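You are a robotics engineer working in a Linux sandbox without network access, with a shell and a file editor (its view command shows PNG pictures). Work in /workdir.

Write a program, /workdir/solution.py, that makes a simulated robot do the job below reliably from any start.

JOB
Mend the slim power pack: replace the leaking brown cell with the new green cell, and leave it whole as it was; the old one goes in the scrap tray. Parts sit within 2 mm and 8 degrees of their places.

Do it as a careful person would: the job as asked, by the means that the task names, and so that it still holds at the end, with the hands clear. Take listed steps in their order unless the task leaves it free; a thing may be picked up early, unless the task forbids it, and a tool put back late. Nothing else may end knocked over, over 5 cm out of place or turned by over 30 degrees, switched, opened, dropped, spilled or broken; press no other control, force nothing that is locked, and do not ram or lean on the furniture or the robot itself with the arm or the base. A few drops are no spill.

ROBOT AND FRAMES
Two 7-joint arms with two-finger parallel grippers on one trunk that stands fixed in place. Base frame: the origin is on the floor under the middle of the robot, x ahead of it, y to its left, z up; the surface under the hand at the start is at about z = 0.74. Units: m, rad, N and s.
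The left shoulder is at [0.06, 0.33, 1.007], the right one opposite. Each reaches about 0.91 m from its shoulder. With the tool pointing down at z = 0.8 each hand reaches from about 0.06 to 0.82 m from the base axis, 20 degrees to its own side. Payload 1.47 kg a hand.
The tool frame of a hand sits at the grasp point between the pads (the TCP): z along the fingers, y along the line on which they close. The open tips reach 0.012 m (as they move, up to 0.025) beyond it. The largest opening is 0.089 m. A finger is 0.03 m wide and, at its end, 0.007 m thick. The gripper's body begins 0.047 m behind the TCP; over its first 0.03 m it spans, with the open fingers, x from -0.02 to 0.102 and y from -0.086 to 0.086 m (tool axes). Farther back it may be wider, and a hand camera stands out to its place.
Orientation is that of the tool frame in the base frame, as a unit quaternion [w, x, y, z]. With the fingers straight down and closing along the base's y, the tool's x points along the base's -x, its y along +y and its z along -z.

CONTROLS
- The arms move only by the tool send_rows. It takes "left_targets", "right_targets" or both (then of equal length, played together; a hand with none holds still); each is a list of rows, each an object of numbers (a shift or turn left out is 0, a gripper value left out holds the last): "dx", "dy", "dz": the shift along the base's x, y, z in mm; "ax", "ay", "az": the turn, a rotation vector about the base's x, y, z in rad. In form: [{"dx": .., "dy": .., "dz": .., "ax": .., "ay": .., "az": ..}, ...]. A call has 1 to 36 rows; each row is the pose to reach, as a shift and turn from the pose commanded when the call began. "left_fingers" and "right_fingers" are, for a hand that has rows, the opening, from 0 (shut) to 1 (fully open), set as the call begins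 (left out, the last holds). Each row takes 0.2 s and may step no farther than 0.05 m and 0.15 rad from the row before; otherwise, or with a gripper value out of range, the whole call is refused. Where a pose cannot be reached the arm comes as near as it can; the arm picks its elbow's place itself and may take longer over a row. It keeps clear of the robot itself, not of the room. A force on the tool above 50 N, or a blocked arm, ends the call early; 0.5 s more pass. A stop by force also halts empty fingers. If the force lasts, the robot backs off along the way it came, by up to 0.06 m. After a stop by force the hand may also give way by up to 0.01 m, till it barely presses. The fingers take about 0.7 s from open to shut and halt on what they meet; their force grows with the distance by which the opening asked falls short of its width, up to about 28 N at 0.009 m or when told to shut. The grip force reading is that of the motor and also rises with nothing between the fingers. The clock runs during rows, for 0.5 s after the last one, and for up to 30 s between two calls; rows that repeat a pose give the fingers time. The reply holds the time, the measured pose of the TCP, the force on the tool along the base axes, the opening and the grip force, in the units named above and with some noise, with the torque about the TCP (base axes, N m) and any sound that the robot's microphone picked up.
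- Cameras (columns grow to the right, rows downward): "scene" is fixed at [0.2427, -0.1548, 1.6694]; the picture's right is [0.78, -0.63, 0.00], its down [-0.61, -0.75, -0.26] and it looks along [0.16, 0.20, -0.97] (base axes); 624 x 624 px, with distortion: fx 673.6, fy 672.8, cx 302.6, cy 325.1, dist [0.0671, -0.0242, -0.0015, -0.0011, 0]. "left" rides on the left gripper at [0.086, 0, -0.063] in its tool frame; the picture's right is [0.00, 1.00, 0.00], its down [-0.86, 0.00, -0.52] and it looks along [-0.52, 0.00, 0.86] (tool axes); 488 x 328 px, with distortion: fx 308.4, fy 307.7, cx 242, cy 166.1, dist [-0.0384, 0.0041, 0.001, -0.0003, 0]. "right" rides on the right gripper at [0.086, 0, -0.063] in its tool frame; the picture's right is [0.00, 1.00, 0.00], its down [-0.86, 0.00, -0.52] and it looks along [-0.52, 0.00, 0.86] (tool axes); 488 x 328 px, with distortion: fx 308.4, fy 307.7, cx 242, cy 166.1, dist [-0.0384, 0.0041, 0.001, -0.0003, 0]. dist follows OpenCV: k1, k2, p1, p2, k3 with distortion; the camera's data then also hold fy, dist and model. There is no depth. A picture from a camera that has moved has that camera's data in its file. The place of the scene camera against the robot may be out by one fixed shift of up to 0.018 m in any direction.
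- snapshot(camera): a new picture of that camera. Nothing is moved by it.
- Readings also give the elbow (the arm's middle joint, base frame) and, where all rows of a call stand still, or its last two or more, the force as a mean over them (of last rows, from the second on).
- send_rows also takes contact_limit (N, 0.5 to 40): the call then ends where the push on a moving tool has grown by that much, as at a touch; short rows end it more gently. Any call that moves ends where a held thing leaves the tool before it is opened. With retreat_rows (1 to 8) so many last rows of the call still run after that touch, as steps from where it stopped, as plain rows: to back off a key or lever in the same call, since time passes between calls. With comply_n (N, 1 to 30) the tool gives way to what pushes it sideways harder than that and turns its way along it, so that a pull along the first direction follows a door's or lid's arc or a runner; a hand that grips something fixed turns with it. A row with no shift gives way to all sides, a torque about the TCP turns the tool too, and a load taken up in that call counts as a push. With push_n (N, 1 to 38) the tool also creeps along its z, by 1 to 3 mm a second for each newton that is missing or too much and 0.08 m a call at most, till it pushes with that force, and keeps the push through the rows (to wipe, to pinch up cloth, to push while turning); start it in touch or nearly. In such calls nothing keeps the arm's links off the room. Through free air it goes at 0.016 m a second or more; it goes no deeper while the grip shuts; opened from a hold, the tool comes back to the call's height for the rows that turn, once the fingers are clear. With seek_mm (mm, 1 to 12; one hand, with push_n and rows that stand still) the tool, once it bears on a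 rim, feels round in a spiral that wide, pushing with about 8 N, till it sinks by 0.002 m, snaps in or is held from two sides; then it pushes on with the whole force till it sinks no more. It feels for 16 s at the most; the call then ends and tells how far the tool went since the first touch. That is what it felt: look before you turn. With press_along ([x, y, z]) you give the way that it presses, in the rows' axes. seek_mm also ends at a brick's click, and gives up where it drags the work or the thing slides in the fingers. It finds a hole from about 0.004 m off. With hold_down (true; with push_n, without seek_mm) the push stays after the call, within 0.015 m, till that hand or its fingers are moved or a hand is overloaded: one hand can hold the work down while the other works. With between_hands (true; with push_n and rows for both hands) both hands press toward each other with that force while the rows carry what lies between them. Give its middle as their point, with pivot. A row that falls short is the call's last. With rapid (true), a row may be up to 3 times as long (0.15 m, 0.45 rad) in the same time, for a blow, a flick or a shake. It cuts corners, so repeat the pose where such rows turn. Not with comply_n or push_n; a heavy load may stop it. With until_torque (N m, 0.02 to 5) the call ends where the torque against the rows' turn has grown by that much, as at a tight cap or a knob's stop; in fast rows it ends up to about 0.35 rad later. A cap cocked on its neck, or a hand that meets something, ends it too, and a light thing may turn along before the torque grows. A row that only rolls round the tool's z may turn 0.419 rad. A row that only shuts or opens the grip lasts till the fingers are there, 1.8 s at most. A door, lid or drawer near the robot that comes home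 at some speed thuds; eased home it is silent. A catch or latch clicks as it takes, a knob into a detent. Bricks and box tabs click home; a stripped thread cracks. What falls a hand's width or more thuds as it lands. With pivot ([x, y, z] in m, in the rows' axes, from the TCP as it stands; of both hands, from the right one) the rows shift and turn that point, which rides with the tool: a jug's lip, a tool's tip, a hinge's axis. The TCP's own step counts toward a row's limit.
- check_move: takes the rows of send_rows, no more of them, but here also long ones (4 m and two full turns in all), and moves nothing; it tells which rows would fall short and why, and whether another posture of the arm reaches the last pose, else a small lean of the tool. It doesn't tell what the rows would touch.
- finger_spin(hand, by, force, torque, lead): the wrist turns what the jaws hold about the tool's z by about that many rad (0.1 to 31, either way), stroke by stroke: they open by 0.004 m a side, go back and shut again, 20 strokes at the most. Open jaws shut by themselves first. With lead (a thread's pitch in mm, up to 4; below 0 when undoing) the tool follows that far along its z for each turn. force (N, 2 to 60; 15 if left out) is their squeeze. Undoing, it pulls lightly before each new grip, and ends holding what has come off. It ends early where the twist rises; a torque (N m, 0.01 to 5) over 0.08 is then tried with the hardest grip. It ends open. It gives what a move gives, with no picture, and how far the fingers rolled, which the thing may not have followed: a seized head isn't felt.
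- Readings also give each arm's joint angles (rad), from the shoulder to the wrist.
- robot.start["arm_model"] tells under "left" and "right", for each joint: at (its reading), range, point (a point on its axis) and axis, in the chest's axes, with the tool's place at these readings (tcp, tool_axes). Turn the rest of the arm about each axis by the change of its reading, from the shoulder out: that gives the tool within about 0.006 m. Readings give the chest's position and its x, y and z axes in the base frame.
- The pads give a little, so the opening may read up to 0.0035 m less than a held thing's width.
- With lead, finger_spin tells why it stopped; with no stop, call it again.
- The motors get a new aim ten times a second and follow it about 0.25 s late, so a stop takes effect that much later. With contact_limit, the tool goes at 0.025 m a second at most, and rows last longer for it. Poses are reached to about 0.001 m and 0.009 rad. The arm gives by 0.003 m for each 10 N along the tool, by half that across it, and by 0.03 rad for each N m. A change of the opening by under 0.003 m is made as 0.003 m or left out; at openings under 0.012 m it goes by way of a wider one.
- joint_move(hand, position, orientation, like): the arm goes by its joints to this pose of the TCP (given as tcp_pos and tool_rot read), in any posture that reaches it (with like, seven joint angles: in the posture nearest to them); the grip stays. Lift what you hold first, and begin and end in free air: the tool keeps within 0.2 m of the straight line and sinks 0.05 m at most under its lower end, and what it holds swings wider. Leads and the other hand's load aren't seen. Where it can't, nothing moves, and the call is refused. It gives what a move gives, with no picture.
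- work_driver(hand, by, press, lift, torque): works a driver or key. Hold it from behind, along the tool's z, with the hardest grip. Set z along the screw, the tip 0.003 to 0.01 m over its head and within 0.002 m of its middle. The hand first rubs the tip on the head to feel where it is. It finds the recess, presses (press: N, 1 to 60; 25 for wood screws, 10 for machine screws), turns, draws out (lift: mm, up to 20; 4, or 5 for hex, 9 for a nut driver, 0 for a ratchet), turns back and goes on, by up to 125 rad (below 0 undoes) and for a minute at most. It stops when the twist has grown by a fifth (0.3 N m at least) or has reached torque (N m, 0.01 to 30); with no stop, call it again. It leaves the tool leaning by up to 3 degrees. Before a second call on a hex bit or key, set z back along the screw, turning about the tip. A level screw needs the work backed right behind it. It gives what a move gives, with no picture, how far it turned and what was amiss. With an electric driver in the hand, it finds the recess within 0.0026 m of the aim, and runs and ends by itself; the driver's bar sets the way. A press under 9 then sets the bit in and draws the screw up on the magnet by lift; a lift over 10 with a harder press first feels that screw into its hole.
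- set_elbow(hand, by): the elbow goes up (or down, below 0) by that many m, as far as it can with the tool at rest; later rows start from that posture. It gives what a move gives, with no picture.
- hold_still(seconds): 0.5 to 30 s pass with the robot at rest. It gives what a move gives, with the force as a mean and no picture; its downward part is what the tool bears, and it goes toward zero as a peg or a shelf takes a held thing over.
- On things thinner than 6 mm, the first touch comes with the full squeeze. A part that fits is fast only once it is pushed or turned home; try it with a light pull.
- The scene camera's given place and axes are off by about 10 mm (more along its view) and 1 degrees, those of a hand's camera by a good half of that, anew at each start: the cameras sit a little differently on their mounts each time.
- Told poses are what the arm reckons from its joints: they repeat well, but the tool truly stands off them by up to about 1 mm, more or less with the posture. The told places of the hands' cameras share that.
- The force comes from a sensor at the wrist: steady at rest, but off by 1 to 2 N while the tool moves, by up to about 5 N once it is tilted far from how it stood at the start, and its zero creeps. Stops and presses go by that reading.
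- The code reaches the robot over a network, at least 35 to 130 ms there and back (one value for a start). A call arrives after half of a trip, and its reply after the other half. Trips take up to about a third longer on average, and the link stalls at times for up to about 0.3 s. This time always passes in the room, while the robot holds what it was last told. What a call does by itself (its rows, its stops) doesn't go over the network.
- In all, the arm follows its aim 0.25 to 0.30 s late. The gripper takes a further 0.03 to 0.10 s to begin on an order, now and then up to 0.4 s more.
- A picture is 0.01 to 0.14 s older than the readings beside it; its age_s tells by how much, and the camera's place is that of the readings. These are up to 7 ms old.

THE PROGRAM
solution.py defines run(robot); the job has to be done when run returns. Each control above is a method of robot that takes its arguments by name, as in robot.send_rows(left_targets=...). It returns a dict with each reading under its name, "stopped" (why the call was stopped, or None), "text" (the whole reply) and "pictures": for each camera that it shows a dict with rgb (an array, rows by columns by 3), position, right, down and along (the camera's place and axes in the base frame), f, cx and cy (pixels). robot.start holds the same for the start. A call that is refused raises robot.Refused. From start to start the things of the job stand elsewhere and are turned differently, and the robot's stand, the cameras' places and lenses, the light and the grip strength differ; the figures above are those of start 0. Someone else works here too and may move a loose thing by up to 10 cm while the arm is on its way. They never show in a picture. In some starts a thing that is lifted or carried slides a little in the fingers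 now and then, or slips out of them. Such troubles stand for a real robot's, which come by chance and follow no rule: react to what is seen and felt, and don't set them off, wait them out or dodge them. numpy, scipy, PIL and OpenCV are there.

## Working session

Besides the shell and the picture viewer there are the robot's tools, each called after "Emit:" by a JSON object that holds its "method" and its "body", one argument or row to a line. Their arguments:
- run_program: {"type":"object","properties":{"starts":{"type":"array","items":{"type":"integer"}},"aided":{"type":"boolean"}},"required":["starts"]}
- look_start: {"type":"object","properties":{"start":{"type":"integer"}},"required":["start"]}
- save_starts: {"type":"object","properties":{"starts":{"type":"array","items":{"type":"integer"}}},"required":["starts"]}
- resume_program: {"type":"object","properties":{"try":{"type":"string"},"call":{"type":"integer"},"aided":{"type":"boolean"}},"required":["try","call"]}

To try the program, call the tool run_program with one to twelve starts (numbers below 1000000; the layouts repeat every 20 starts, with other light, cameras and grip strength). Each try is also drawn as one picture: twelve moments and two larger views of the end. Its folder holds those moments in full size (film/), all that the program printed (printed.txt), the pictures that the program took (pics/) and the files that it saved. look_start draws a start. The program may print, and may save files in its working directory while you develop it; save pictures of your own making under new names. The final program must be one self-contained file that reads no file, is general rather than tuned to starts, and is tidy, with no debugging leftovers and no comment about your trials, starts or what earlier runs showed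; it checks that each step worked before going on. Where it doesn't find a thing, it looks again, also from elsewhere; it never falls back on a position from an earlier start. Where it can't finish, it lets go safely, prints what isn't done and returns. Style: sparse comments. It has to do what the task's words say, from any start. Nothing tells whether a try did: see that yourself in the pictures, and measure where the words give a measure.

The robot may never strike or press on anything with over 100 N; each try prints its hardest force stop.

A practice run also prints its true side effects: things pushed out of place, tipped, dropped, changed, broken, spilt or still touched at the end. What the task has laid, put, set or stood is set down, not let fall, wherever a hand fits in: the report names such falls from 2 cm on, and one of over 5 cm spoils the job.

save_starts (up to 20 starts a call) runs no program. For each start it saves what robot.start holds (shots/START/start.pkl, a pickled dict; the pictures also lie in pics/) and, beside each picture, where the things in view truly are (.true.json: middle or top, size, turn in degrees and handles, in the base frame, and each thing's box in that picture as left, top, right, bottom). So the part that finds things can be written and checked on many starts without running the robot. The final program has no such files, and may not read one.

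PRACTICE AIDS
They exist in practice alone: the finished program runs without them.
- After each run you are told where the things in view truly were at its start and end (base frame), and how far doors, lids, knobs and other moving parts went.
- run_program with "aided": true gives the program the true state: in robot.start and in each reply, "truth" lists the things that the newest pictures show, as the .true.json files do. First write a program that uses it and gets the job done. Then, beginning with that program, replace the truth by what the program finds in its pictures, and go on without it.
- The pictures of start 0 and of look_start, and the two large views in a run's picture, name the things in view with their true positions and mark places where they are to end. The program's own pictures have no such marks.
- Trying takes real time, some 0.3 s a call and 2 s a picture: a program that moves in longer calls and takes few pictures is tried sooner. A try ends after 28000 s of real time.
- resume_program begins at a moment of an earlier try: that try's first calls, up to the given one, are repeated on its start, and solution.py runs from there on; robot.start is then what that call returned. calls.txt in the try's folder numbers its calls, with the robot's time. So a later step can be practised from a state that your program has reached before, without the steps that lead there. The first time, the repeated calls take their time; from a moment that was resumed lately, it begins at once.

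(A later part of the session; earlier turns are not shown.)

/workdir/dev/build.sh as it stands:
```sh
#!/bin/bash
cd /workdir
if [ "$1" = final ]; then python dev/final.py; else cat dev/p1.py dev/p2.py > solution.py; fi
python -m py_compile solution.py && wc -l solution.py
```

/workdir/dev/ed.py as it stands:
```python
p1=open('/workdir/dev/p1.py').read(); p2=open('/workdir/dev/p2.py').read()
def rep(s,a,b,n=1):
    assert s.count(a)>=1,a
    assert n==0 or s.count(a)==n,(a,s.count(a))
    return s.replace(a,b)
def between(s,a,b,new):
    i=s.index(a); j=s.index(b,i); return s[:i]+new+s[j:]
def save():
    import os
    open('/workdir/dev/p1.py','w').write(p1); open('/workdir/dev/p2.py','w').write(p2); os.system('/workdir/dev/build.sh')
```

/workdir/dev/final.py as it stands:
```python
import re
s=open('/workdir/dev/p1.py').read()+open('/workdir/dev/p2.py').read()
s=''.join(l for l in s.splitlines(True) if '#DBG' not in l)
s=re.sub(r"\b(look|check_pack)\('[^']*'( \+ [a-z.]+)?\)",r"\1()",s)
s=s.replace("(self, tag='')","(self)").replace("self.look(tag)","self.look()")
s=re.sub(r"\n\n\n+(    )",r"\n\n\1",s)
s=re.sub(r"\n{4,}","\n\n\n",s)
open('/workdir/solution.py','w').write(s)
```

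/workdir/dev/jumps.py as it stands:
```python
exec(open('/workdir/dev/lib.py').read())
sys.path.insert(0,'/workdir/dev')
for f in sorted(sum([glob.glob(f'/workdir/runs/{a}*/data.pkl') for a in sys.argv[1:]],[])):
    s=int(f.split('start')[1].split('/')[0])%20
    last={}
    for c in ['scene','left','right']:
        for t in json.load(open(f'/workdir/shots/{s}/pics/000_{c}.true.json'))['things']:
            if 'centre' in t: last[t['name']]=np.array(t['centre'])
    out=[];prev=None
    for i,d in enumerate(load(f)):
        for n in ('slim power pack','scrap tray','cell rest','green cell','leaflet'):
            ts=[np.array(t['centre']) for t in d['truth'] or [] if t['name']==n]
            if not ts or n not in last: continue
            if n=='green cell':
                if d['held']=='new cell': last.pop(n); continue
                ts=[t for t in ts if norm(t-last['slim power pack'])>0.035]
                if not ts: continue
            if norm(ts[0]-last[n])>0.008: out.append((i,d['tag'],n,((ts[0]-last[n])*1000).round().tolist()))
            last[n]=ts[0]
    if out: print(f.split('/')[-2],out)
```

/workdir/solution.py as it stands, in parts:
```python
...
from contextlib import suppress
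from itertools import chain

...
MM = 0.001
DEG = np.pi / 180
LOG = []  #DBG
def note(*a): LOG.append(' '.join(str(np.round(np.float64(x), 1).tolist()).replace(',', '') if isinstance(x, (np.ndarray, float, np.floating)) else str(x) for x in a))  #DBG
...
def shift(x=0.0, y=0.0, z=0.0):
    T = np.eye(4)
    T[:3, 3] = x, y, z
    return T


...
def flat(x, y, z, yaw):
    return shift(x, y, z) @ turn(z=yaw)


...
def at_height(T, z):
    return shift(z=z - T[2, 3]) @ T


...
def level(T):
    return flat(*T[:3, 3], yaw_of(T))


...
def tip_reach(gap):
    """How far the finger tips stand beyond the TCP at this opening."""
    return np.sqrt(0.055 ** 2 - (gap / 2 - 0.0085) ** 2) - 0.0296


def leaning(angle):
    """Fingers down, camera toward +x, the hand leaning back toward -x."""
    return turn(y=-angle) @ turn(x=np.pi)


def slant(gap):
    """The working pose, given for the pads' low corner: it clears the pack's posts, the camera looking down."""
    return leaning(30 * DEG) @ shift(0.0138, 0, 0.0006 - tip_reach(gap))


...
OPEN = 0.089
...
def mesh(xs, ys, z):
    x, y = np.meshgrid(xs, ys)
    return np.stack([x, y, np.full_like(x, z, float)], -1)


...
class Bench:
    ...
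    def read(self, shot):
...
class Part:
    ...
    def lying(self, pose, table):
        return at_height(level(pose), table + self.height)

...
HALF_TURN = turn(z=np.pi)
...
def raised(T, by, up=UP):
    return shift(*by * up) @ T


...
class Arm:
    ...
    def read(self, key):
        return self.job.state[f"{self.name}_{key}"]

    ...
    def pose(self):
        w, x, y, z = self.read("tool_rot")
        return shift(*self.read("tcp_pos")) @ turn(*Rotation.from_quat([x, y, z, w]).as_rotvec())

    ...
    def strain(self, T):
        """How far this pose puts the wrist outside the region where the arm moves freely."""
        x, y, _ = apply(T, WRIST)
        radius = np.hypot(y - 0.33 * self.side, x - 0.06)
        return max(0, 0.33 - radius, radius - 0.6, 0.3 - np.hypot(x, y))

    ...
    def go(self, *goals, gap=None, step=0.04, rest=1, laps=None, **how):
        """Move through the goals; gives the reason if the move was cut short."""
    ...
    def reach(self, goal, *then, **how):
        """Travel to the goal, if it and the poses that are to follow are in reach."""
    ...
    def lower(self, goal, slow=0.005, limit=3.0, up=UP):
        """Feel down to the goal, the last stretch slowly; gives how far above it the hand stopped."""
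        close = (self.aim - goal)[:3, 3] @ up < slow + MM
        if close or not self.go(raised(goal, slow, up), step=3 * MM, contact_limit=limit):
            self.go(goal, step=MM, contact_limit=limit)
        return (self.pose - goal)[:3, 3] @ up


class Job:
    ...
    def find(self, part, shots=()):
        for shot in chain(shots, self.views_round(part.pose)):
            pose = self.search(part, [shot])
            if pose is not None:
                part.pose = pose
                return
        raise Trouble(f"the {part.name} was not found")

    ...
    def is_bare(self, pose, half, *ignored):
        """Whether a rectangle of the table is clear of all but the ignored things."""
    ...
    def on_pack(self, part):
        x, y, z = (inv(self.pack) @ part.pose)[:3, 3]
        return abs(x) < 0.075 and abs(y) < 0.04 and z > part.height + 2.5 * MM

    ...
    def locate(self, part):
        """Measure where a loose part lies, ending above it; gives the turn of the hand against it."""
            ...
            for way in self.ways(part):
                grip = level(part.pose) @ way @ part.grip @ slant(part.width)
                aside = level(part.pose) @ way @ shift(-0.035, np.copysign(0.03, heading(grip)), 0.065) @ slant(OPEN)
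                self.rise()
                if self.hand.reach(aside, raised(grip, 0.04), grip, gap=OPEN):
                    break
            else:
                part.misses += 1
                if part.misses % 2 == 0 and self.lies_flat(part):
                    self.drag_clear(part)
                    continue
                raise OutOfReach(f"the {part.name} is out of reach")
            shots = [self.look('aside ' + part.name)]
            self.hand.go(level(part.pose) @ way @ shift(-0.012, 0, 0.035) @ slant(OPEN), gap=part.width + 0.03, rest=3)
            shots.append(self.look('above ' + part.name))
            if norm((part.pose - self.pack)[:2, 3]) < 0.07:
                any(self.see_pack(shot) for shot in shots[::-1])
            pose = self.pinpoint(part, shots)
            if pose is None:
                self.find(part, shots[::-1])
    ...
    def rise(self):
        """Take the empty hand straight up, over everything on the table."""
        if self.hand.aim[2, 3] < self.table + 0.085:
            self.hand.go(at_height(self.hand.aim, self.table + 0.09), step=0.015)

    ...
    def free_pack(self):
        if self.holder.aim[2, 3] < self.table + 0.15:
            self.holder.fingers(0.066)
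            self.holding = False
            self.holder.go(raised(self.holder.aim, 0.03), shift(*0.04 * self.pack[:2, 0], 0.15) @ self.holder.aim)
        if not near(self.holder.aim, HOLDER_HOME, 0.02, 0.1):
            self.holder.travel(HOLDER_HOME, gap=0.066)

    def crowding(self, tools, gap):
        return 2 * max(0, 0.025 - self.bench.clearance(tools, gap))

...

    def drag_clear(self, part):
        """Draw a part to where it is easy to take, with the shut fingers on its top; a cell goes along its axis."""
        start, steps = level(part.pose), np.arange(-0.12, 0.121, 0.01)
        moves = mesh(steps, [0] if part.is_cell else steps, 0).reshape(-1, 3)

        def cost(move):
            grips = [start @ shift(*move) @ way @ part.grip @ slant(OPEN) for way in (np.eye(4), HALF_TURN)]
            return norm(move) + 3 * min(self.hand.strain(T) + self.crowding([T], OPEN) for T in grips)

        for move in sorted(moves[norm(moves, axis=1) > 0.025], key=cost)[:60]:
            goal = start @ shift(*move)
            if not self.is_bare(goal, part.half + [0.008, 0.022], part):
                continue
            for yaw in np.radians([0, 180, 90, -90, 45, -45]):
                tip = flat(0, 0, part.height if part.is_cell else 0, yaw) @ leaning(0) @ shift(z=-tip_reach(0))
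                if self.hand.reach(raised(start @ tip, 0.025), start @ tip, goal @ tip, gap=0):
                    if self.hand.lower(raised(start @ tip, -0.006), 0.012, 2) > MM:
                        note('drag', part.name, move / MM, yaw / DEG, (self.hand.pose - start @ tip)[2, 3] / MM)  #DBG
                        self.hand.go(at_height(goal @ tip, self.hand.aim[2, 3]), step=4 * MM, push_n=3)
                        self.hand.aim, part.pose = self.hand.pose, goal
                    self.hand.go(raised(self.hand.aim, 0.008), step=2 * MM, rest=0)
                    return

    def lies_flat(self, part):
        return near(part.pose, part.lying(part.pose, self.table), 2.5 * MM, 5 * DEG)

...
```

```bash
cd /workdir; sed -i "s/d\['held'\]==/d.get('held')==/" dev/jumps.py; python3 dev/jumps.py 01 02 03 04 2>&1 | grep -v "'slid'" | cut -c1-200 | tail -30; grep -H -B3 'TROUBLE the pack has moved\|TROUBLE the tray has moved' runs/{018_start1,037_start33,041_start61,042_start63}/log.txt | cut -c1-170 | head -30
```

```text
runs/018_start1/log.txt-  held cover [0.2 0.5 -0.4 -0.0 0.2 0.1] 48.0 wide [0.2 0.2 -2.1 -0.0 -0.9 0.2] 66.7 err [1.5, -0.4, 0.4, -0.1] tilt 0
runs/018_start1/log.txt-#52 line up cover t 327.5 gap 54.0
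runs/018_start1/log.txt-  pack [5.2 1.7 -0.0] 6 err [0.4, 0.6, 0.5, 0.1] tilt 0
runs/018_start1/log.txt:TROUBLE the pack has moved [('slim power pack', [0.528, -0.056, 0.753], -69.0, 0), ('green cell', [0.511, -0.046, 0.752], -70.0, 8), ('cell cover'
--
runs/037_start33/log.txt-  held clamp [-0.7 -0.1 -1.7 0.0 1.5 0.2] 93.4 err [0.0, 1.1, -1.4, -0.3] tilt 0
runs/037_start33/log.txt-#80 line up clamp t 700.1 gap 40.0 q357 [0.7 0.1 -1.8]
runs/037_start33/log.txt-  pack [3.4 -1.4 7.4] 6 err [-0.3, 1.0, 1.2, -0.3] tilt 0
runs/037_start33/log.txt:TROUBLE the pack has moved [(' pack', [0.527, -0.017, 0.753], -112.0, 0), ('clamp', [0.538, 0.0, 0.784], -120.0, 2), (' cell', [0.545, -0.007, 0.
--
runs/037_start33/log.txt-  held cover [-0.4 -0.7 0.7 -0.0 -0.2 -0.1] 75.9 err [-1.7, -0.2, -8.8, -0.6] tilt 180
runs/037_start33/log.txt-#114 line up cover t 902.1 gap 54.1 q357 [0.6 0.2 -1.7]
runs/037_start33/log.txt-  pack [1.3 -5.4 2.6] 6 err [0.3, 1.0, 1.2, 0.3] tilt 0
runs/037_start33/log.txt:TROUBLE the pack has moved [(' pack', [0.522, -0.016, 0.753], -110.0, 0), (' cell', [0.516, 0.003, 0.752], -110.0, 8), ('cover', [0.535, -0.003, 
--
runs/041_start61/log.txt- stop left touch's [-0.7 -0.2 -0.7]
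runs/041_start61/log.txt-#108 slide t 918.5 gap 64.0 q357 [0.5 0.2 -1.3]
runs/041_start61/log.txt-#109 round t 920.9 gap 88.9 q357 [0.5 0.3 -1.4]
runs/041_start61/log.txt:TROUBLE the pack has moved [(' pack', [0.456, -0.076, 0.753], -47.0, 0), (' cell', [0.436, -0.072, 0.752], -47.0, 3), ('cover', [0.444, -0.063, 0
--
runs/042_start63/log.txt-  tray [2.2 -0.2 -5.4] 33.9 err [-0.7, 8.6, -1.2, 179.7] tilt 0
runs/042_start63/log.txt-#47 round t 328.6 gap 16.0 q357 [-0.5 0.7 -0.3]
runs/042_start63/log.txt-search tray 93.7 err [-0.7, -0.3, -1.0, 179.6] tilt 0
runs/042_start63/log.txt:TROUBLE the tray has moved [(' pack', [0.57, -0.1, 0.753], -96.0, 0), (' cell', [0.438, 0.07, 0.748], -94.0, 34), ('cover', [0.374, 0.172, 0.75],
```

```bash
cd /workdir; cat > /tmp/e.py <<'E'
exec(open('/workdir/dev/ed.py').read())
p1=rep(p1,'from itertools import chain','from itertools import chain, islice')
p2=rep(p2,'''                if part.misses % 2 == 0 and self.lies_flat(part):
                    self.drag_clear(part)
                    continue
''','''                by_leaflet = (inv(self.bench.leaflet) @ part.pose)[0, 3] > -0.09
                if (by_leaflet or part.misses % 2 == 0) and not self.on_pack(part) and self.drag_clear(part):
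                    continue
''')
p2=between(p2,'    def drag_clear(self, part):','    def lies_flat','''    def drag(self, part, goal):
        """Draw a part along the table with the shut fingers on its top; tells whether the hand could get there."""
        start = part.lying(part.pose, self.table)
        for yaw in np.radians([0, 180, 90, -90, 45, -45]):
            tip = flat(0, 0, part.height if part.is_cell else 0, yaw) @ leaning(0) @ shift(z=-tip_reach(0))
            if self.hand.reach(raised(start @ tip, 0.025), start @ tip, goal @ tip, gap=0):
                if self.hand.lower(raised(start @ tip, -0.006), 0.012, 2) > MM:
                    note('drag', part.name, (goal - start)[:2, 3] / MM, yaw / DEG, (self.hand.pose - start @ tip)[2, 3] / MM)  #DBG
                    self.hand.go(at_height(goal @ tip, self.hand.aim[2, 3]), step=4 * MM, push_n=3)
                    self.hand.aim, part.pose = self.hand.pose, goal
                self.hand.go(raised(self.hand.aim, 0.008), step=2 * MM, rest=0)
                if part.pose is not goal:
                    self.find(part)
                return True
        return False

    def drag_clear(self, part):
        """Draw a part to where it is easy to take; a cell goes along its axis."""
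        start, steps = part.lying(part.pose, self.table), np.arange(-0.12, 0.121, 0.01)
        moves = mesh(steps, [0] if part.is_cell else steps, 0).reshape(-1, 3)

        def cost(move):
            grips = [start @ shift(*move) @ way @ part.grip @ slant(OPEN) for way in (np.eye(4), HALF_TURN)]
            return norm(move) + 3 * min(self.hand.strain(T) + self.crowding([raised(T, -0.02)], OPEN) for T in grips)

        goals = (start @ shift(*move) for move in sorted(moves[norm(moves, axis=1) > 0.025], key=cost))
        bare = (goal for goal in goals if self.is_bare(goal, part.half + [0.008, 0.022], part))
        return any(self.drag(part, goal) for goal in islice(bare, 4))

''')
save()
E
python3 /tmp/e.py
cat > dev/wall.py <<'E'

_install = Job.install
def _wall(self, part):
    if part is not self.new and not getattr(part, 'walled', False):
        part.walled = True
        L = self.bench.leaflet
        reachx = abs((inv(L) @ level(part.pose))[0, :2]) @ part.half
        best = None
        for dy in (0, .02, -.02, .04, -.04, .06, -.06):
            d = -(reachx + ROOM) - (inv(L) @ part.pose)[0, 3]
            way = [shift(*(L[:3, 0] * d + L[:3, 1] * dy) * s) @ part.lying(part.pose, self.table) for s in np.linspace(.1, 1, 10)]
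            if d < 0.2 and all(self.is_bare(T, part.half + 0.001, part) for T in way): best = way[-1]; break
        old = part.pose
        if best is not None:
            self.free_pack(); self.rise()
            if self.drag(part, best):
                note('WALL real', part.name); print(LOG[-1]); self.rise()
                if d < 0.1: part.pose = old
        if part.pose is old and best is None:
            n = (part.pose - self.pack)[:2, 3]
            self.real = L
            self.bench.leaflet = flat(*part.pose[:2, 3], self.table, np.clip(np.arctan2(n[1], n[0]), -.6, .6) if n[0] > -.02 else 0) 
            reachx = abs((inv(self.bench.leaflet) @ level(part.pose))[0, :2]) @ part.half
            self.bench.leaflet = self.bench.leaflet @ shift(reachx + ROOM)
            note('WALL virtual', part.name); print(LOG[-1])
            try: self.locate(part)
            except Trouble as t: note('WALL trouble', t); print(LOG[-1])
            self.bench.leaflet = L
    _install(self, part)
Job.install = _wall
E
cat > dev/wb.sh <<'E'
#!/bin/bash
cd /workdir; dev/build.sh >/dev/null; echo "$1" >> solution.py; cat dev/wall.py >> solution.py; python -m py_compile solution.py
E
chmod +x dev/wb.sh; dev/wb.sh "ROOM=0.012"
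```

```text
1481 solution.py
```

Emit:
{"method": "run_program", "body": {
  "starts": [106,114,116,117,113,107],
  "aided": true
}}

```text
start 106: the program ran to its end; ended at 370 s after 262 calls; force stops 0; side effects: none; picture: runs/048_start106/film.png
truly, at the start (base frame, m): slim power pack middle [0.382, -0.013, 0.753], turned -128.0 degrees; green cell middle [0.357, 0.236, 0.748], turned 161.0 degrees; cell cover middle [0.393, 0.0, 0.757], turned -128.0 degrees; w scrap top [0.425, -0.19, 0.744], turned -90.0 degrees; scrap tray middle [0.425, -0.19, 0.755], turned -90.0 degrees; cell rest middle [0.425, 0.25, 0.75], turned -90.0 degrees; leaflet middle [0.683, 0.015, 0.873], turned -103.0 degrees; black charging insert middle [0.375, 0.505, 0.756], turned -107.0 degrees; brass thumb nut middle [0.485, 0.518, 0.755], turned 90.0 degrees
truly, at the end (base frame, m): slim power pack middle [0.381, -0.016, 0.753], turned -127.0 degrees; cell cover middle [0.392, -0.003, 0.757], turned -127.0 degrees; leaking brown cell middle [0.423, -0.189, 0.752], turned -90.0 degrees; w scrap top [0.425, -0.19, 0.744], turned -90.0 degrees; scrap tray middle [0.425, -0.19, 0.755], turned -90.0 degrees; leaflet middle [0.683, 0.015, 0.873], turned -103.0 degrees; cell rest middle [0.425, 0.25, 0.75], turned -90.0 degrees
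WALL real clamp
WALL virtual cover
The pack is mended and the old cell is in the scrap tray.

start 114: the program ran to its end; ended at 388 s after 266 calls; force stops 0; side effects: none; picture: runs/048_start114/film.png
truly, at the start (base frame, m): slim power pack middle [0.427, -0.109, 0.753], turned -100.0 degrees; green cell middle [0.359, 0.095, 0.748], turned 123.0 degrees; cell cover middle [0.43, -0.092, 0.757], turned -100.0 degrees; w scrap top [0.425, -0.29, 0.744], turned -90.0 degrees; leaflet middle [0.627, -0.012, 0.873], turned -89.0 degrees; cell rest middle [0.425, 0.15, 0.75], turned -90.0 degrees; scrap tray middle [0.425, -0.29, 0.755], turned -90.0 degrees; ink refill middle [0.405, -0.6, 0.797], turned -90.0 degrees
truly, at the end (base frame, m): slim power pack middle [0.428, -0.113, 0.753], turned -100.0 degrees; cell cover middle [0.431, -0.096, 0.757], turned -100.0 degrees; leaking brown cell middle [0.423, -0.29, 0.752], turned -89.0 degrees; w scrap top [0.425, -0.29, 0.744], turned -90.0 degrees; leaflet middle [0.627, -0.012, 0.873], turned -89.0 degrees; scrap tray middle [0.425, -0.29, 0.755], turned -90.0 degrees; cell rest middle [0.425, 0.15, 0.75], turned -90.0 degrees; refill board middle [0.405, -0.63, 0.757], turned -90.0 degrees
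WALL real clamp
WALL virtual cover
The pack is mended and the old cell is in the scrap tray.

start 116: the program ran to its end; ended at 333 s after 255 calls; force stops 0; side effects: none; picture: runs/048_start116/film.png
truly, at the start (base frame, m): slim power pack middle [0.468, -0.108, 0.753], turned -117.0 degrees; green cell middle [0.459, 0.058, 0.748], turned -53.0 degrees; cell cover middle [0.476, -0.093, 0.757], turned -117.0 degrees; w scrap top [0.425, -0.29, 0.744], turned -90.0 degrees; scrap tray middle [0.425, -0.29, 0.755], turned -90.0 degrees; refill board middle [0.405, -0.63, 0.757], turned -90.0 degrees; cell rest middle [0.425, 0.15, 0.75], turned -90.0 degrees; leaflet middle [0.653, -0.083, 0.873], turned -96.0 degrees
truly, at the end (base frame, m): slim power pack middle [0.474, -0.114, 0.753], turned -118.0 degrees; cell cover middle [0.482, -0.099, 0.757], turned -118.0 degrees; leaking brown cell middle [0.427, -0.29, 0.752], turned -91.0 degrees; w scrap top [0.425, -0.29, 0.744], turned -90.0 degrees; leaflet middle [0.653, -0.083, 0.873], turned -96.0 degrees; scrap tray middle [0.425, -0.29, 0.755], turned -90.0 degrees; cell rest middle [0.425, 0.15, 0.75], turned -90.0 degrees
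WALL virtual clamp
WALL virtual cover
The pack is mended and the old cell is in the scrap tray.

start 117: the program ran to its end; ended at 347 s after 256 calls; force stops 0; side effects: none; picture: runs/048_start117/film.png
truly, at the start (base frame, m): slim power pack middle [0.405, -0.042, 0.753], turned -44.0 degrees; green cell middle [0.559, 0.232, 0.748], turned -80.0 degrees; cell cover middle [0.392, -0.03, 0.757], turned -44.0 degrees; w scrap top [0.475, -0.24, 0.744], turned -90.0 degrees; scrap tray middle [0.475, -0.24, 0.755], turned -90.0 degrees; cell rest middle [0.475, 0.2, 0.75], turned -90.0 degrees; leaflet middle [0.64, -0.076, 0.873], turned -91.0 degrees; black charging insert middle [0.425, 0.455, 0.756], turned -107.0 degrees; ink refill middle [0.455, -0.55, 0.797], turned -90.0 degrees; brass thumb nut middle [0.535, 0.468, 0.755], turned 90.0 degrees; nut board middle [0.535, 0.495, 0.747], turned -90.0 degrees
truly, at the end (base frame, m): slim power pack middle [0.408, -0.042, 0.753], turned -45.0 degrees; cell cover middle [0.396, -0.03, 0.757], turned -44.0 degrees; leaking brown cell middle [0.472, -0.24, 0.752], turned -90.0 degrees; w scrap top [0.475, -0.24, 0.744], turned -90.0 degrees; leaflet middle [0.64, -0.076, 0.873], turned -91.0 degrees; scrap tray middle [0.475, -0.24, 0.755], turned -90.0 degrees; cell rest middle [0.475, 0.2, 0.75], turned -90.0 degrees; ink refill middle [0.455, -0.55, 0.797], turned -90.0 degrees; refill board middle [0.455, -0.58, 0.757], turned -90.0 degrees; ballpoint barrel middle [0.475, -0.75, 0.793], turned -90.0 degrees
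WALL virtual clamp
WALL real cover
The pack is mended and the old cell is in the scrap tray.

start 113: the program ran to its end; ended at 403 s after 299 calls; force stops 0; side effects: none; picture: runs/048_start113/film.png
truly, at the start (base frame, m): slim power pack middle [0.467, -0.014, 0.753], turned -134.0 degrees; green cell middle [0.523, 0.261, 0.748], turned 150.0 degrees; cell cover middle [0.48, -0.001, 0.757], turned -134.0 degrees; w scrap top [0.439, -0.157, 0.744], turned -168.0 degrees; leaflet middle [0.7, -0.062, 0.873], turned -93.0 degrees; scrap tray middle [0.439, -0.157, 0.755], turned -168.0 degrees; cell rest middle [0.464, 0.118, 0.75], turned -78.0 degrees; black charging insert middle [0.375, 0.405, 0.756], turned -107.0 degrees
truly, at the end (base frame, m): slim power pack middle [0.469, -0.018, 0.753], turned -135.0 degrees; cell cover middle [0.481, -0.006, 0.757], turned -135.0 degrees; leaking brown cell middle [0.439, -0.154, 0.752], turned -169.0 degrees; w scrap top [0.439, -0.157, 0.744], turned -168.0 degrees; cell rest middle [0.464, 0.118, 0.75], turned -78.0 degrees; scrap tray middle [0.439, -0.157, 0.755], turned -168.0 degrees; leaflet middle [0.7, -0.062, 0.873], turned -93.0 degrees; brass thumb nut middle [0.485, 0.418, 0.755], turned 90.0 degrees; black charging insert middle [0.375, 0.405, 0.756], turned -107.0 degrees
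WALL virtual clamp
WALL trouble the clamp was not found
WALL virtual cover
The pack is mended and the old cell is in the scrap tray.

start 107: the program ran to its end; ended at 330 s after 254 calls; force stops 0; side effects: none; picture: runs/048_start107/film.png
truly, at the start (base frame, m): slim power pack middle [0.51, 0.17, 0.753], turned -97.0 degrees; green cell middle [0.482, 0.308, 0.748], turned -102.0 degrees; cell cover middle [0.513, 0.187, 0.757], turned -97.0 degrees; w scrap top [0.361, 0.011, 0.744], turned -63.0 degrees; leaflet middle [0.689, -0.009, 0.873], turned -86.0 degrees; scrap tray middle [0.361, 0.011, 0.755], turned -63.0 degrees; cell rest middle [0.425, 0.3, 0.75], turned -90.0 degrees; black charging insert middle [0.375, 0.555, 0.756], turned -107.0 degrees
truly, at the end (base frame, m): slim power pack middle [0.513, 0.167, 0.753], turned -97.0 degrees; cell cover middle [0.515, 0.184, 0.757], turned -97.0 degrees; leaking brown cell middle [0.358, 0.01, 0.752], turned -64.0 degrees; w scrap top [0.361, 0.011, 0.744], turned -63.0 degrees; cell rest middle [0.425, 0.3, 0.75], turned -90.0 degrees; leaflet middle [0.689, -0.009, 0.873], turned -86.0 degrees; scrap tray middle [0.361, 0.011, 0.755], turned -63.0 degrees; ink refill middle [0.405, -0.45, 0.797], turned -90.0 degrees; refill board middle [0.405, -0.48, 0.757], turned -90.0 degrees; brass thumb nut middle [0.485, 0.568, 0.755], turned 90.0 degrees; black charging insert middle [0.375, 0.555, 0.756], turned -107.0 degrees; nut board middle [0.485, 0.595, 0.747], turned -90.0 degrees
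WALL real clamp
WALL virtual cover
The pack is mended and the old cell is in the scrap tray.
```

```bash
cd /workdir; for s in 106 114 116 117 113 107; do echo "--- $s"; sed -n '/== put the clamp back/,$p' runs/048_start$s/log.txt | grep -E '^(drag|WALL|TROUBLE|search|  pinpoint| stop|==|unwound)' | grep -v "touch's" | cut -c1-135; done
```

```text
--- 106
== put the clamp back
drag clamp [62.2 -14.4] -90.0 -0.4
WALL real clamp
search clamp 62.0 
search clamp 100.0 err [-0.2, 1.3, -3.0, 180.0] tilt 0
drag clamp [-57.7 8.2] 90.0 -0.4
  pinpoint clamp share 100.0 z 0.3 tilt [0.8 -0.1] err [0.4, 0.2, 0.1, -179.7] tilt 0
  pinpoint clamp share 100.0 z 12.7 tilt [0.5 -0.6] err [0.3, 0.4, 0.5, 0.3] tilt 1
== put the cover back
WALL virtual cover
  pinpoint cover share 96.0 z -0.3 tilt [2.4 -1.3] err [0.5, -0.6, -0.1, -0.3] tilt 0
  pinpoint cover share 99.0 z -0.2 tilt [2.1 -1.4] err [0.7, -0.9, 0.0, -0.5] tilt 0
  pinpoint cover share 94.4 z 7.7 tilt [0.2 0.4] err [0.7, -0.6, -0.1, -0.3] tilt 0
  pinpoint cover share 95.0 z 6.8 tilt [0.1 -0.3] err [1.0, -0.7, -0.0, -0.4] tilt 0
--- 114
== put the clamp back
drag clamp [66.1 2.3] -90.0 -0.7
WALL real clamp
search clamp 83.0 err [-0.6, 0.1, -0.9, -178.8] tilt 0
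drag clamp [-62.4 -10.6] 90.0 -0.6
  pinpoint clamp share 100.0 z -1.6 tilt [0.1 0.2] err [-0.0, 0.4, -1.5, -179.5] tilt 0
  pinpoint clamp share 100.0 z 11.3 tilt [0.6 1.0] err [-0.3, 0.4, -0.6, -0.4] tilt 1
== put the cover back
WALL virtual cover
  pinpoint cover share 99.5 z -1.0 tilt [0.8 -1.0] err [-0.3, -0.2, -0.5, 0.3] tilt 0
  pinpoint cover share 100.0 z -1.1 tilt [0.1 -0.5] err [-0.0, -0.2, -0.6, 0.3] tilt 0
  pinpoint cover share 100.0 z 7.5 tilt [-0.1 0.0] err [0.7, -0.5, -0.0, 0.5] tilt 0
  pinpoint cover share 100.0 z 6.2 tilt [0.0 0.6] err [0.6, 0.2, -0.3, 0.4] tilt 0
--- 116
== put the clamp back
WALL virtual clamp
  pinpoint clamp share 100.0 z -1.2 tilt [-0.4 -0.0] err [-0.5, -0.2, -1.7, 0.3] tilt 0
  pinpoint clamp share 100.0 z -0.9 tilt [0.4 -0.7] err [-0.4, -0.6, -1.4, 0.1] tilt 0
  pinpoint clamp share 100.0 z 12.7 tilt [0.2 -0.6] err [-0.0, -0.2, 0.2, 0.1] tilt 1
== put the cover back
WALL virtual cover
search cover 100.0 err [-0.1, 0.0, -0.5, 0.3] tilt 0
  pinpoint cover share 97.0 z -0.7 tilt [1.5 -0.8] err [-0.2, -0.4, -0.8, 0.4] tilt 0
  pinpoint cover share 99.5 z -0.6 tilt [1.8 -0.8] err [-0.3, -0.1, -0.8, 0.3] tilt 0
  pinpoint cover share 89.8 z 7.3 tilt [1.0 0.2] err [1.1, -0.5, -0.8, -0.1] tilt 0
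  pinpoint cover share 95.9 z 6.3 tilt [2.9 0.3] err [0.5, -1.1, -0.8, -0.3] tilt 0
--- 117
== put the clamp back
WALL virtual clamp
  pinpoint clamp share 100.0 z -0.0 tilt [-1.1 -1.0] err [1.3, 0.2, 0.1, 0.0] tilt 0
  pinpoint clamp share 100.0 z 0.4 tilt [-1.5 0.3] err [1.3, 0.1, 0.6, 0.3] tilt 0
  pinpoint clamp share 100.0 z 13.0 tilt [0.3 -0.7] err [1.8, -0.2, 1.2, 0.6] tilt 1
== put the cover back
drag cover [29.1 -0.5] 0.0 -0.7
WALL real cover
search cover 97.3 err [1.7, 0.0, 0.1, -0.1] tilt 0
  pinpoint cover share 93.9 z -0.1 tilt [-1.7 -0.8] err [1.7, 0.2, 0.4, -0.1] tilt 0
  pinpoint cover share 95.5 z 8.5 tilt [0.1 0.1] err [1.8, 0.4, 1.0, -0.3] tilt 0
  pinpoint cover share 96.5 z 7.2 tilt [-0.4 -0.7] err [2.2, -0.4, 0.8, -0.3] tilt 0
--- 113
== put the clamp back
WALL virtual clamp
search clamp 62.0 
search clamp 100.0 err [74.6, -42.1, -0.9, -179.7] tilt 0
search clamp 62.0 
search clamp 62.0 
search clamp 62.0 
search clamp 62.0 
search clamp 62.0 
search clamp 62.0 
search clamp 62.0 
search clamp 62.0 
search clamp 62.0 
search clamp 62.0 
search clamp 62.0 
search clamp 62.0 
WALL trouble the clamp was not found
search clamp 62.0 
search clamp 62.0 
search clamp 100.0 err [0.5, -0.3, -1.9, -179.5] tilt 0
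  pinpoint clamp share 100.0 z 0.0 tilt [0.4 0.3] err [0.7, -0.4, -0.6, -179.5] tilt 0
  pinpoint clamp share 100.0 z 12.5 tilt [-0.1 1.0] err [0.1, 0.2, -0.1, 0.0] tilt 1
== put the cover back
WALL virtual cover
  pinpoint cover share 90.4 z 0.3 tilt [-4.2 -0.9] err [0.6, -0.3, 0.1, 0.5] tilt 0
  pinpoint cover share 91.0 z 0.6 tilt [-5.0 -1.5] err [0.8, -0.0, 0.5, 0.5] tilt 0
  pinpoint cover share 98.6 z 8.9 tilt [1.3 -0.1] err [1.4, -0.6, 0.7, 0.4] tilt 0
  pinpoint cover share 95.0 z 7.4 tilt [-0.9 0.1] err [0.3, -0.4, 0.2, 0.1] tilt 0
--- 107
== put the clamp back
drag clamp [-21.7 -1.5] 0.0 0.2
WALL real clamp
search clamp 100.0 err [-0.6, -0.1, -0.5, -179.7] tilt 0
  pinpoint clamp share 100.0 z 0.4 tilt [1.4 0.1] err [-0.3, 0.0, -0.2, -179.4] tilt 0
  pinpoint clamp share 100.0 z 13.2 tilt [-0.9 0.7] err [0.1, 0.5, 0.6, -0.4] tilt 1
== put the cover back
WALL virtual cover
  pinpoint cover share 100.0 z -0.2 tilt [0.4 -0.3] err [-0.2, 0.1, -0.4, -0.3] tilt 0
  pinpoint cover share 99.5 z -0.2 tilt [1.3 -0.7] err [-0.2, -0.3, -0.4, -0.4] tilt 0
  pinpoint cover share 98.2 z 8.4 tilt [0.8 1.0] err [1.0, -0.5, 0.2, -0.5] tilt 0
  pinpoint cover share 95.9 z 7.1 tilt [2.3 0.1] err [0.3, 0.3, -0.1, -0.5] tilt 0
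```

View /workdir/runs/046_start305/film.png

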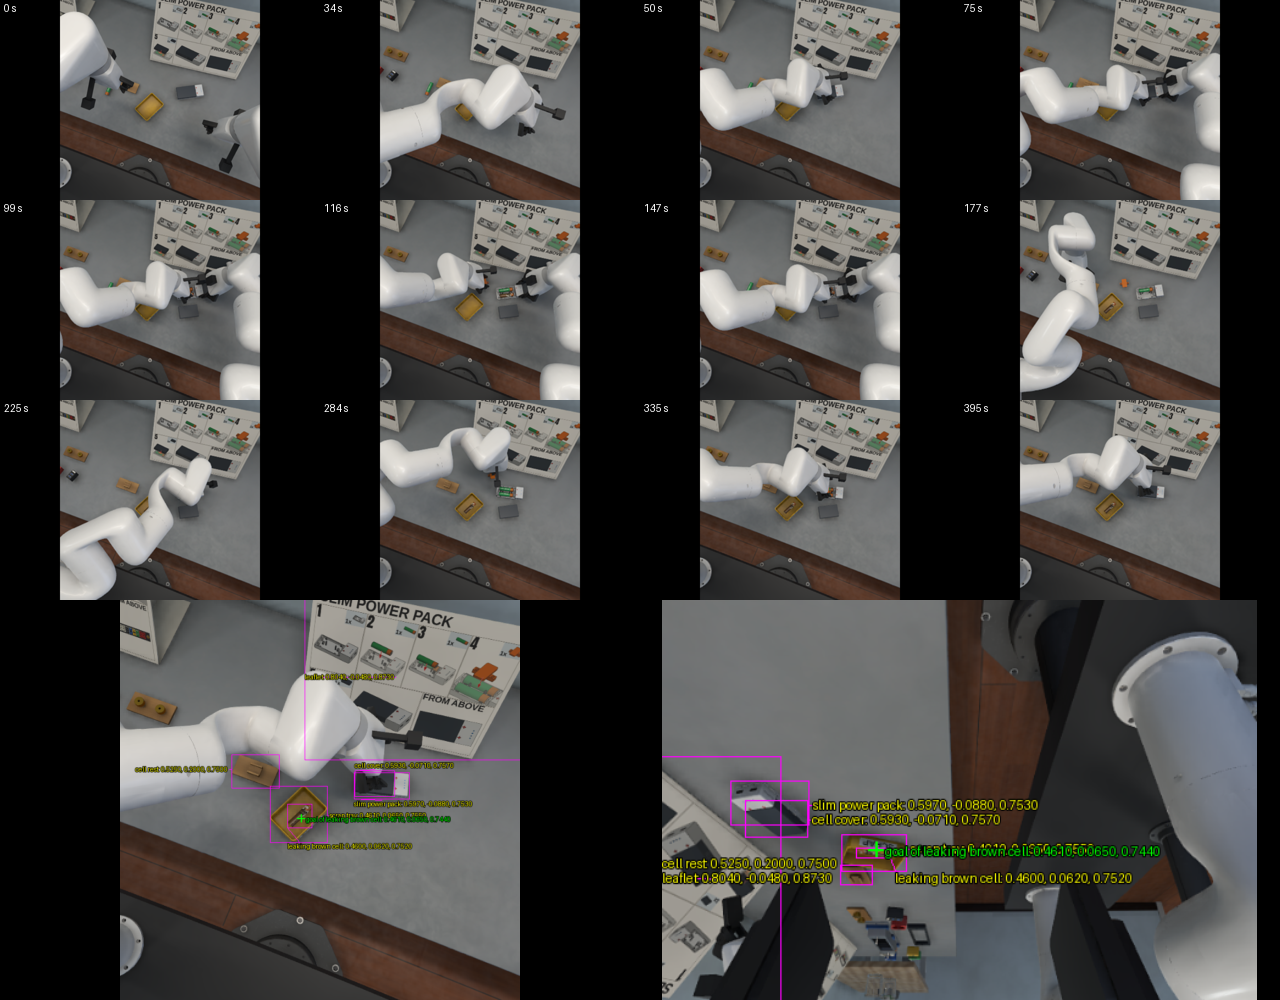

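```bash
cd /workdir; cat > /tmp/s.py <<'E'
exec(open('/workdir/dev/lib.py').read())
run='046_start305'
names=sorted(f[-12:-9] for f in glob.glob(f'runs/{run}/pics/*_left.png'))
ims=[]
for n in names[9:]:
    im=Image.open(f'runs/{run}/pics/{n}_left.png').convert('RGB').resize((244,164));ImageDraw.Draw(im).text((2,2),n,fill=(255,255,0));ims.append(im)
W=Image.new('RGB',(244*7,164*((len(ims)+6)//7)))
for k,i in enumerate(ims): W.paste(i,((k%7)*244,(k//7)*164))
W.save('/tmp/m2.png')
E
python3 /tmp/s.py; grep -c joint_move runs/046_start305/calls.txt
```

```text
9
```

View /tmp/m2.png

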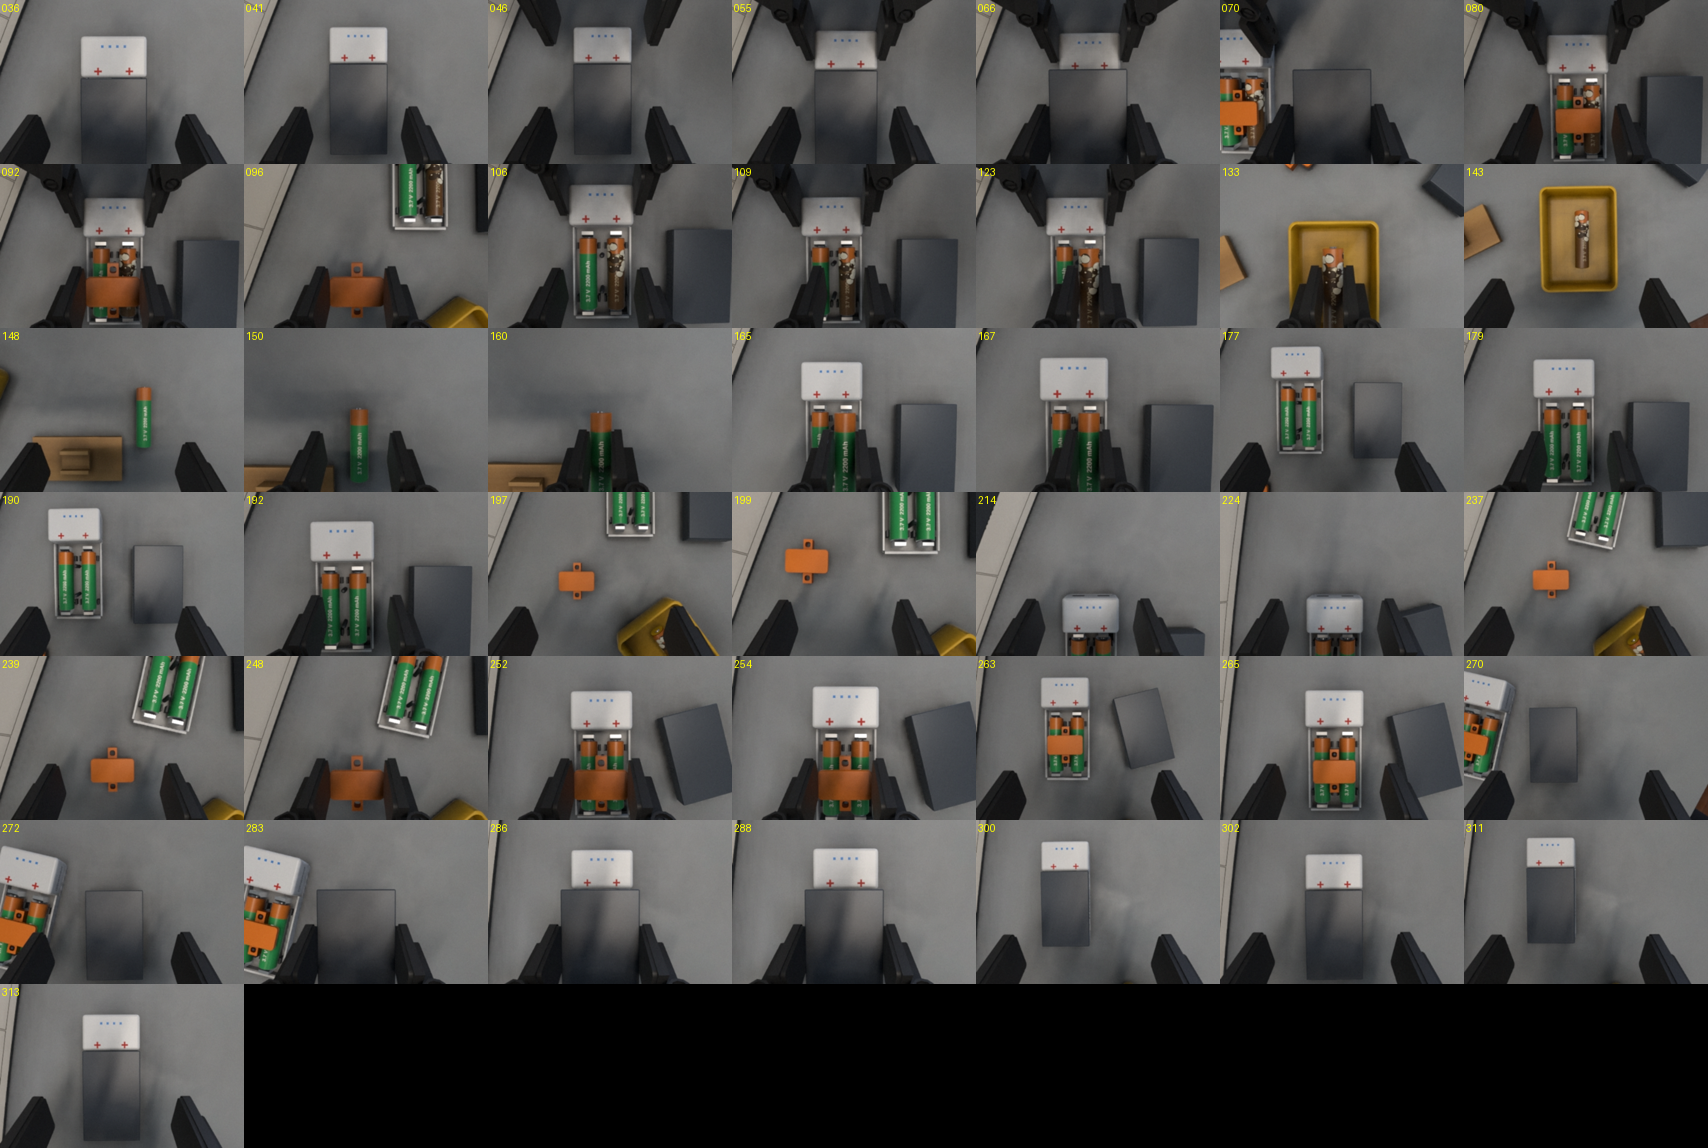

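```bash
cd /workdir; dev/build.sh
```

```text
1481 solution.py
```

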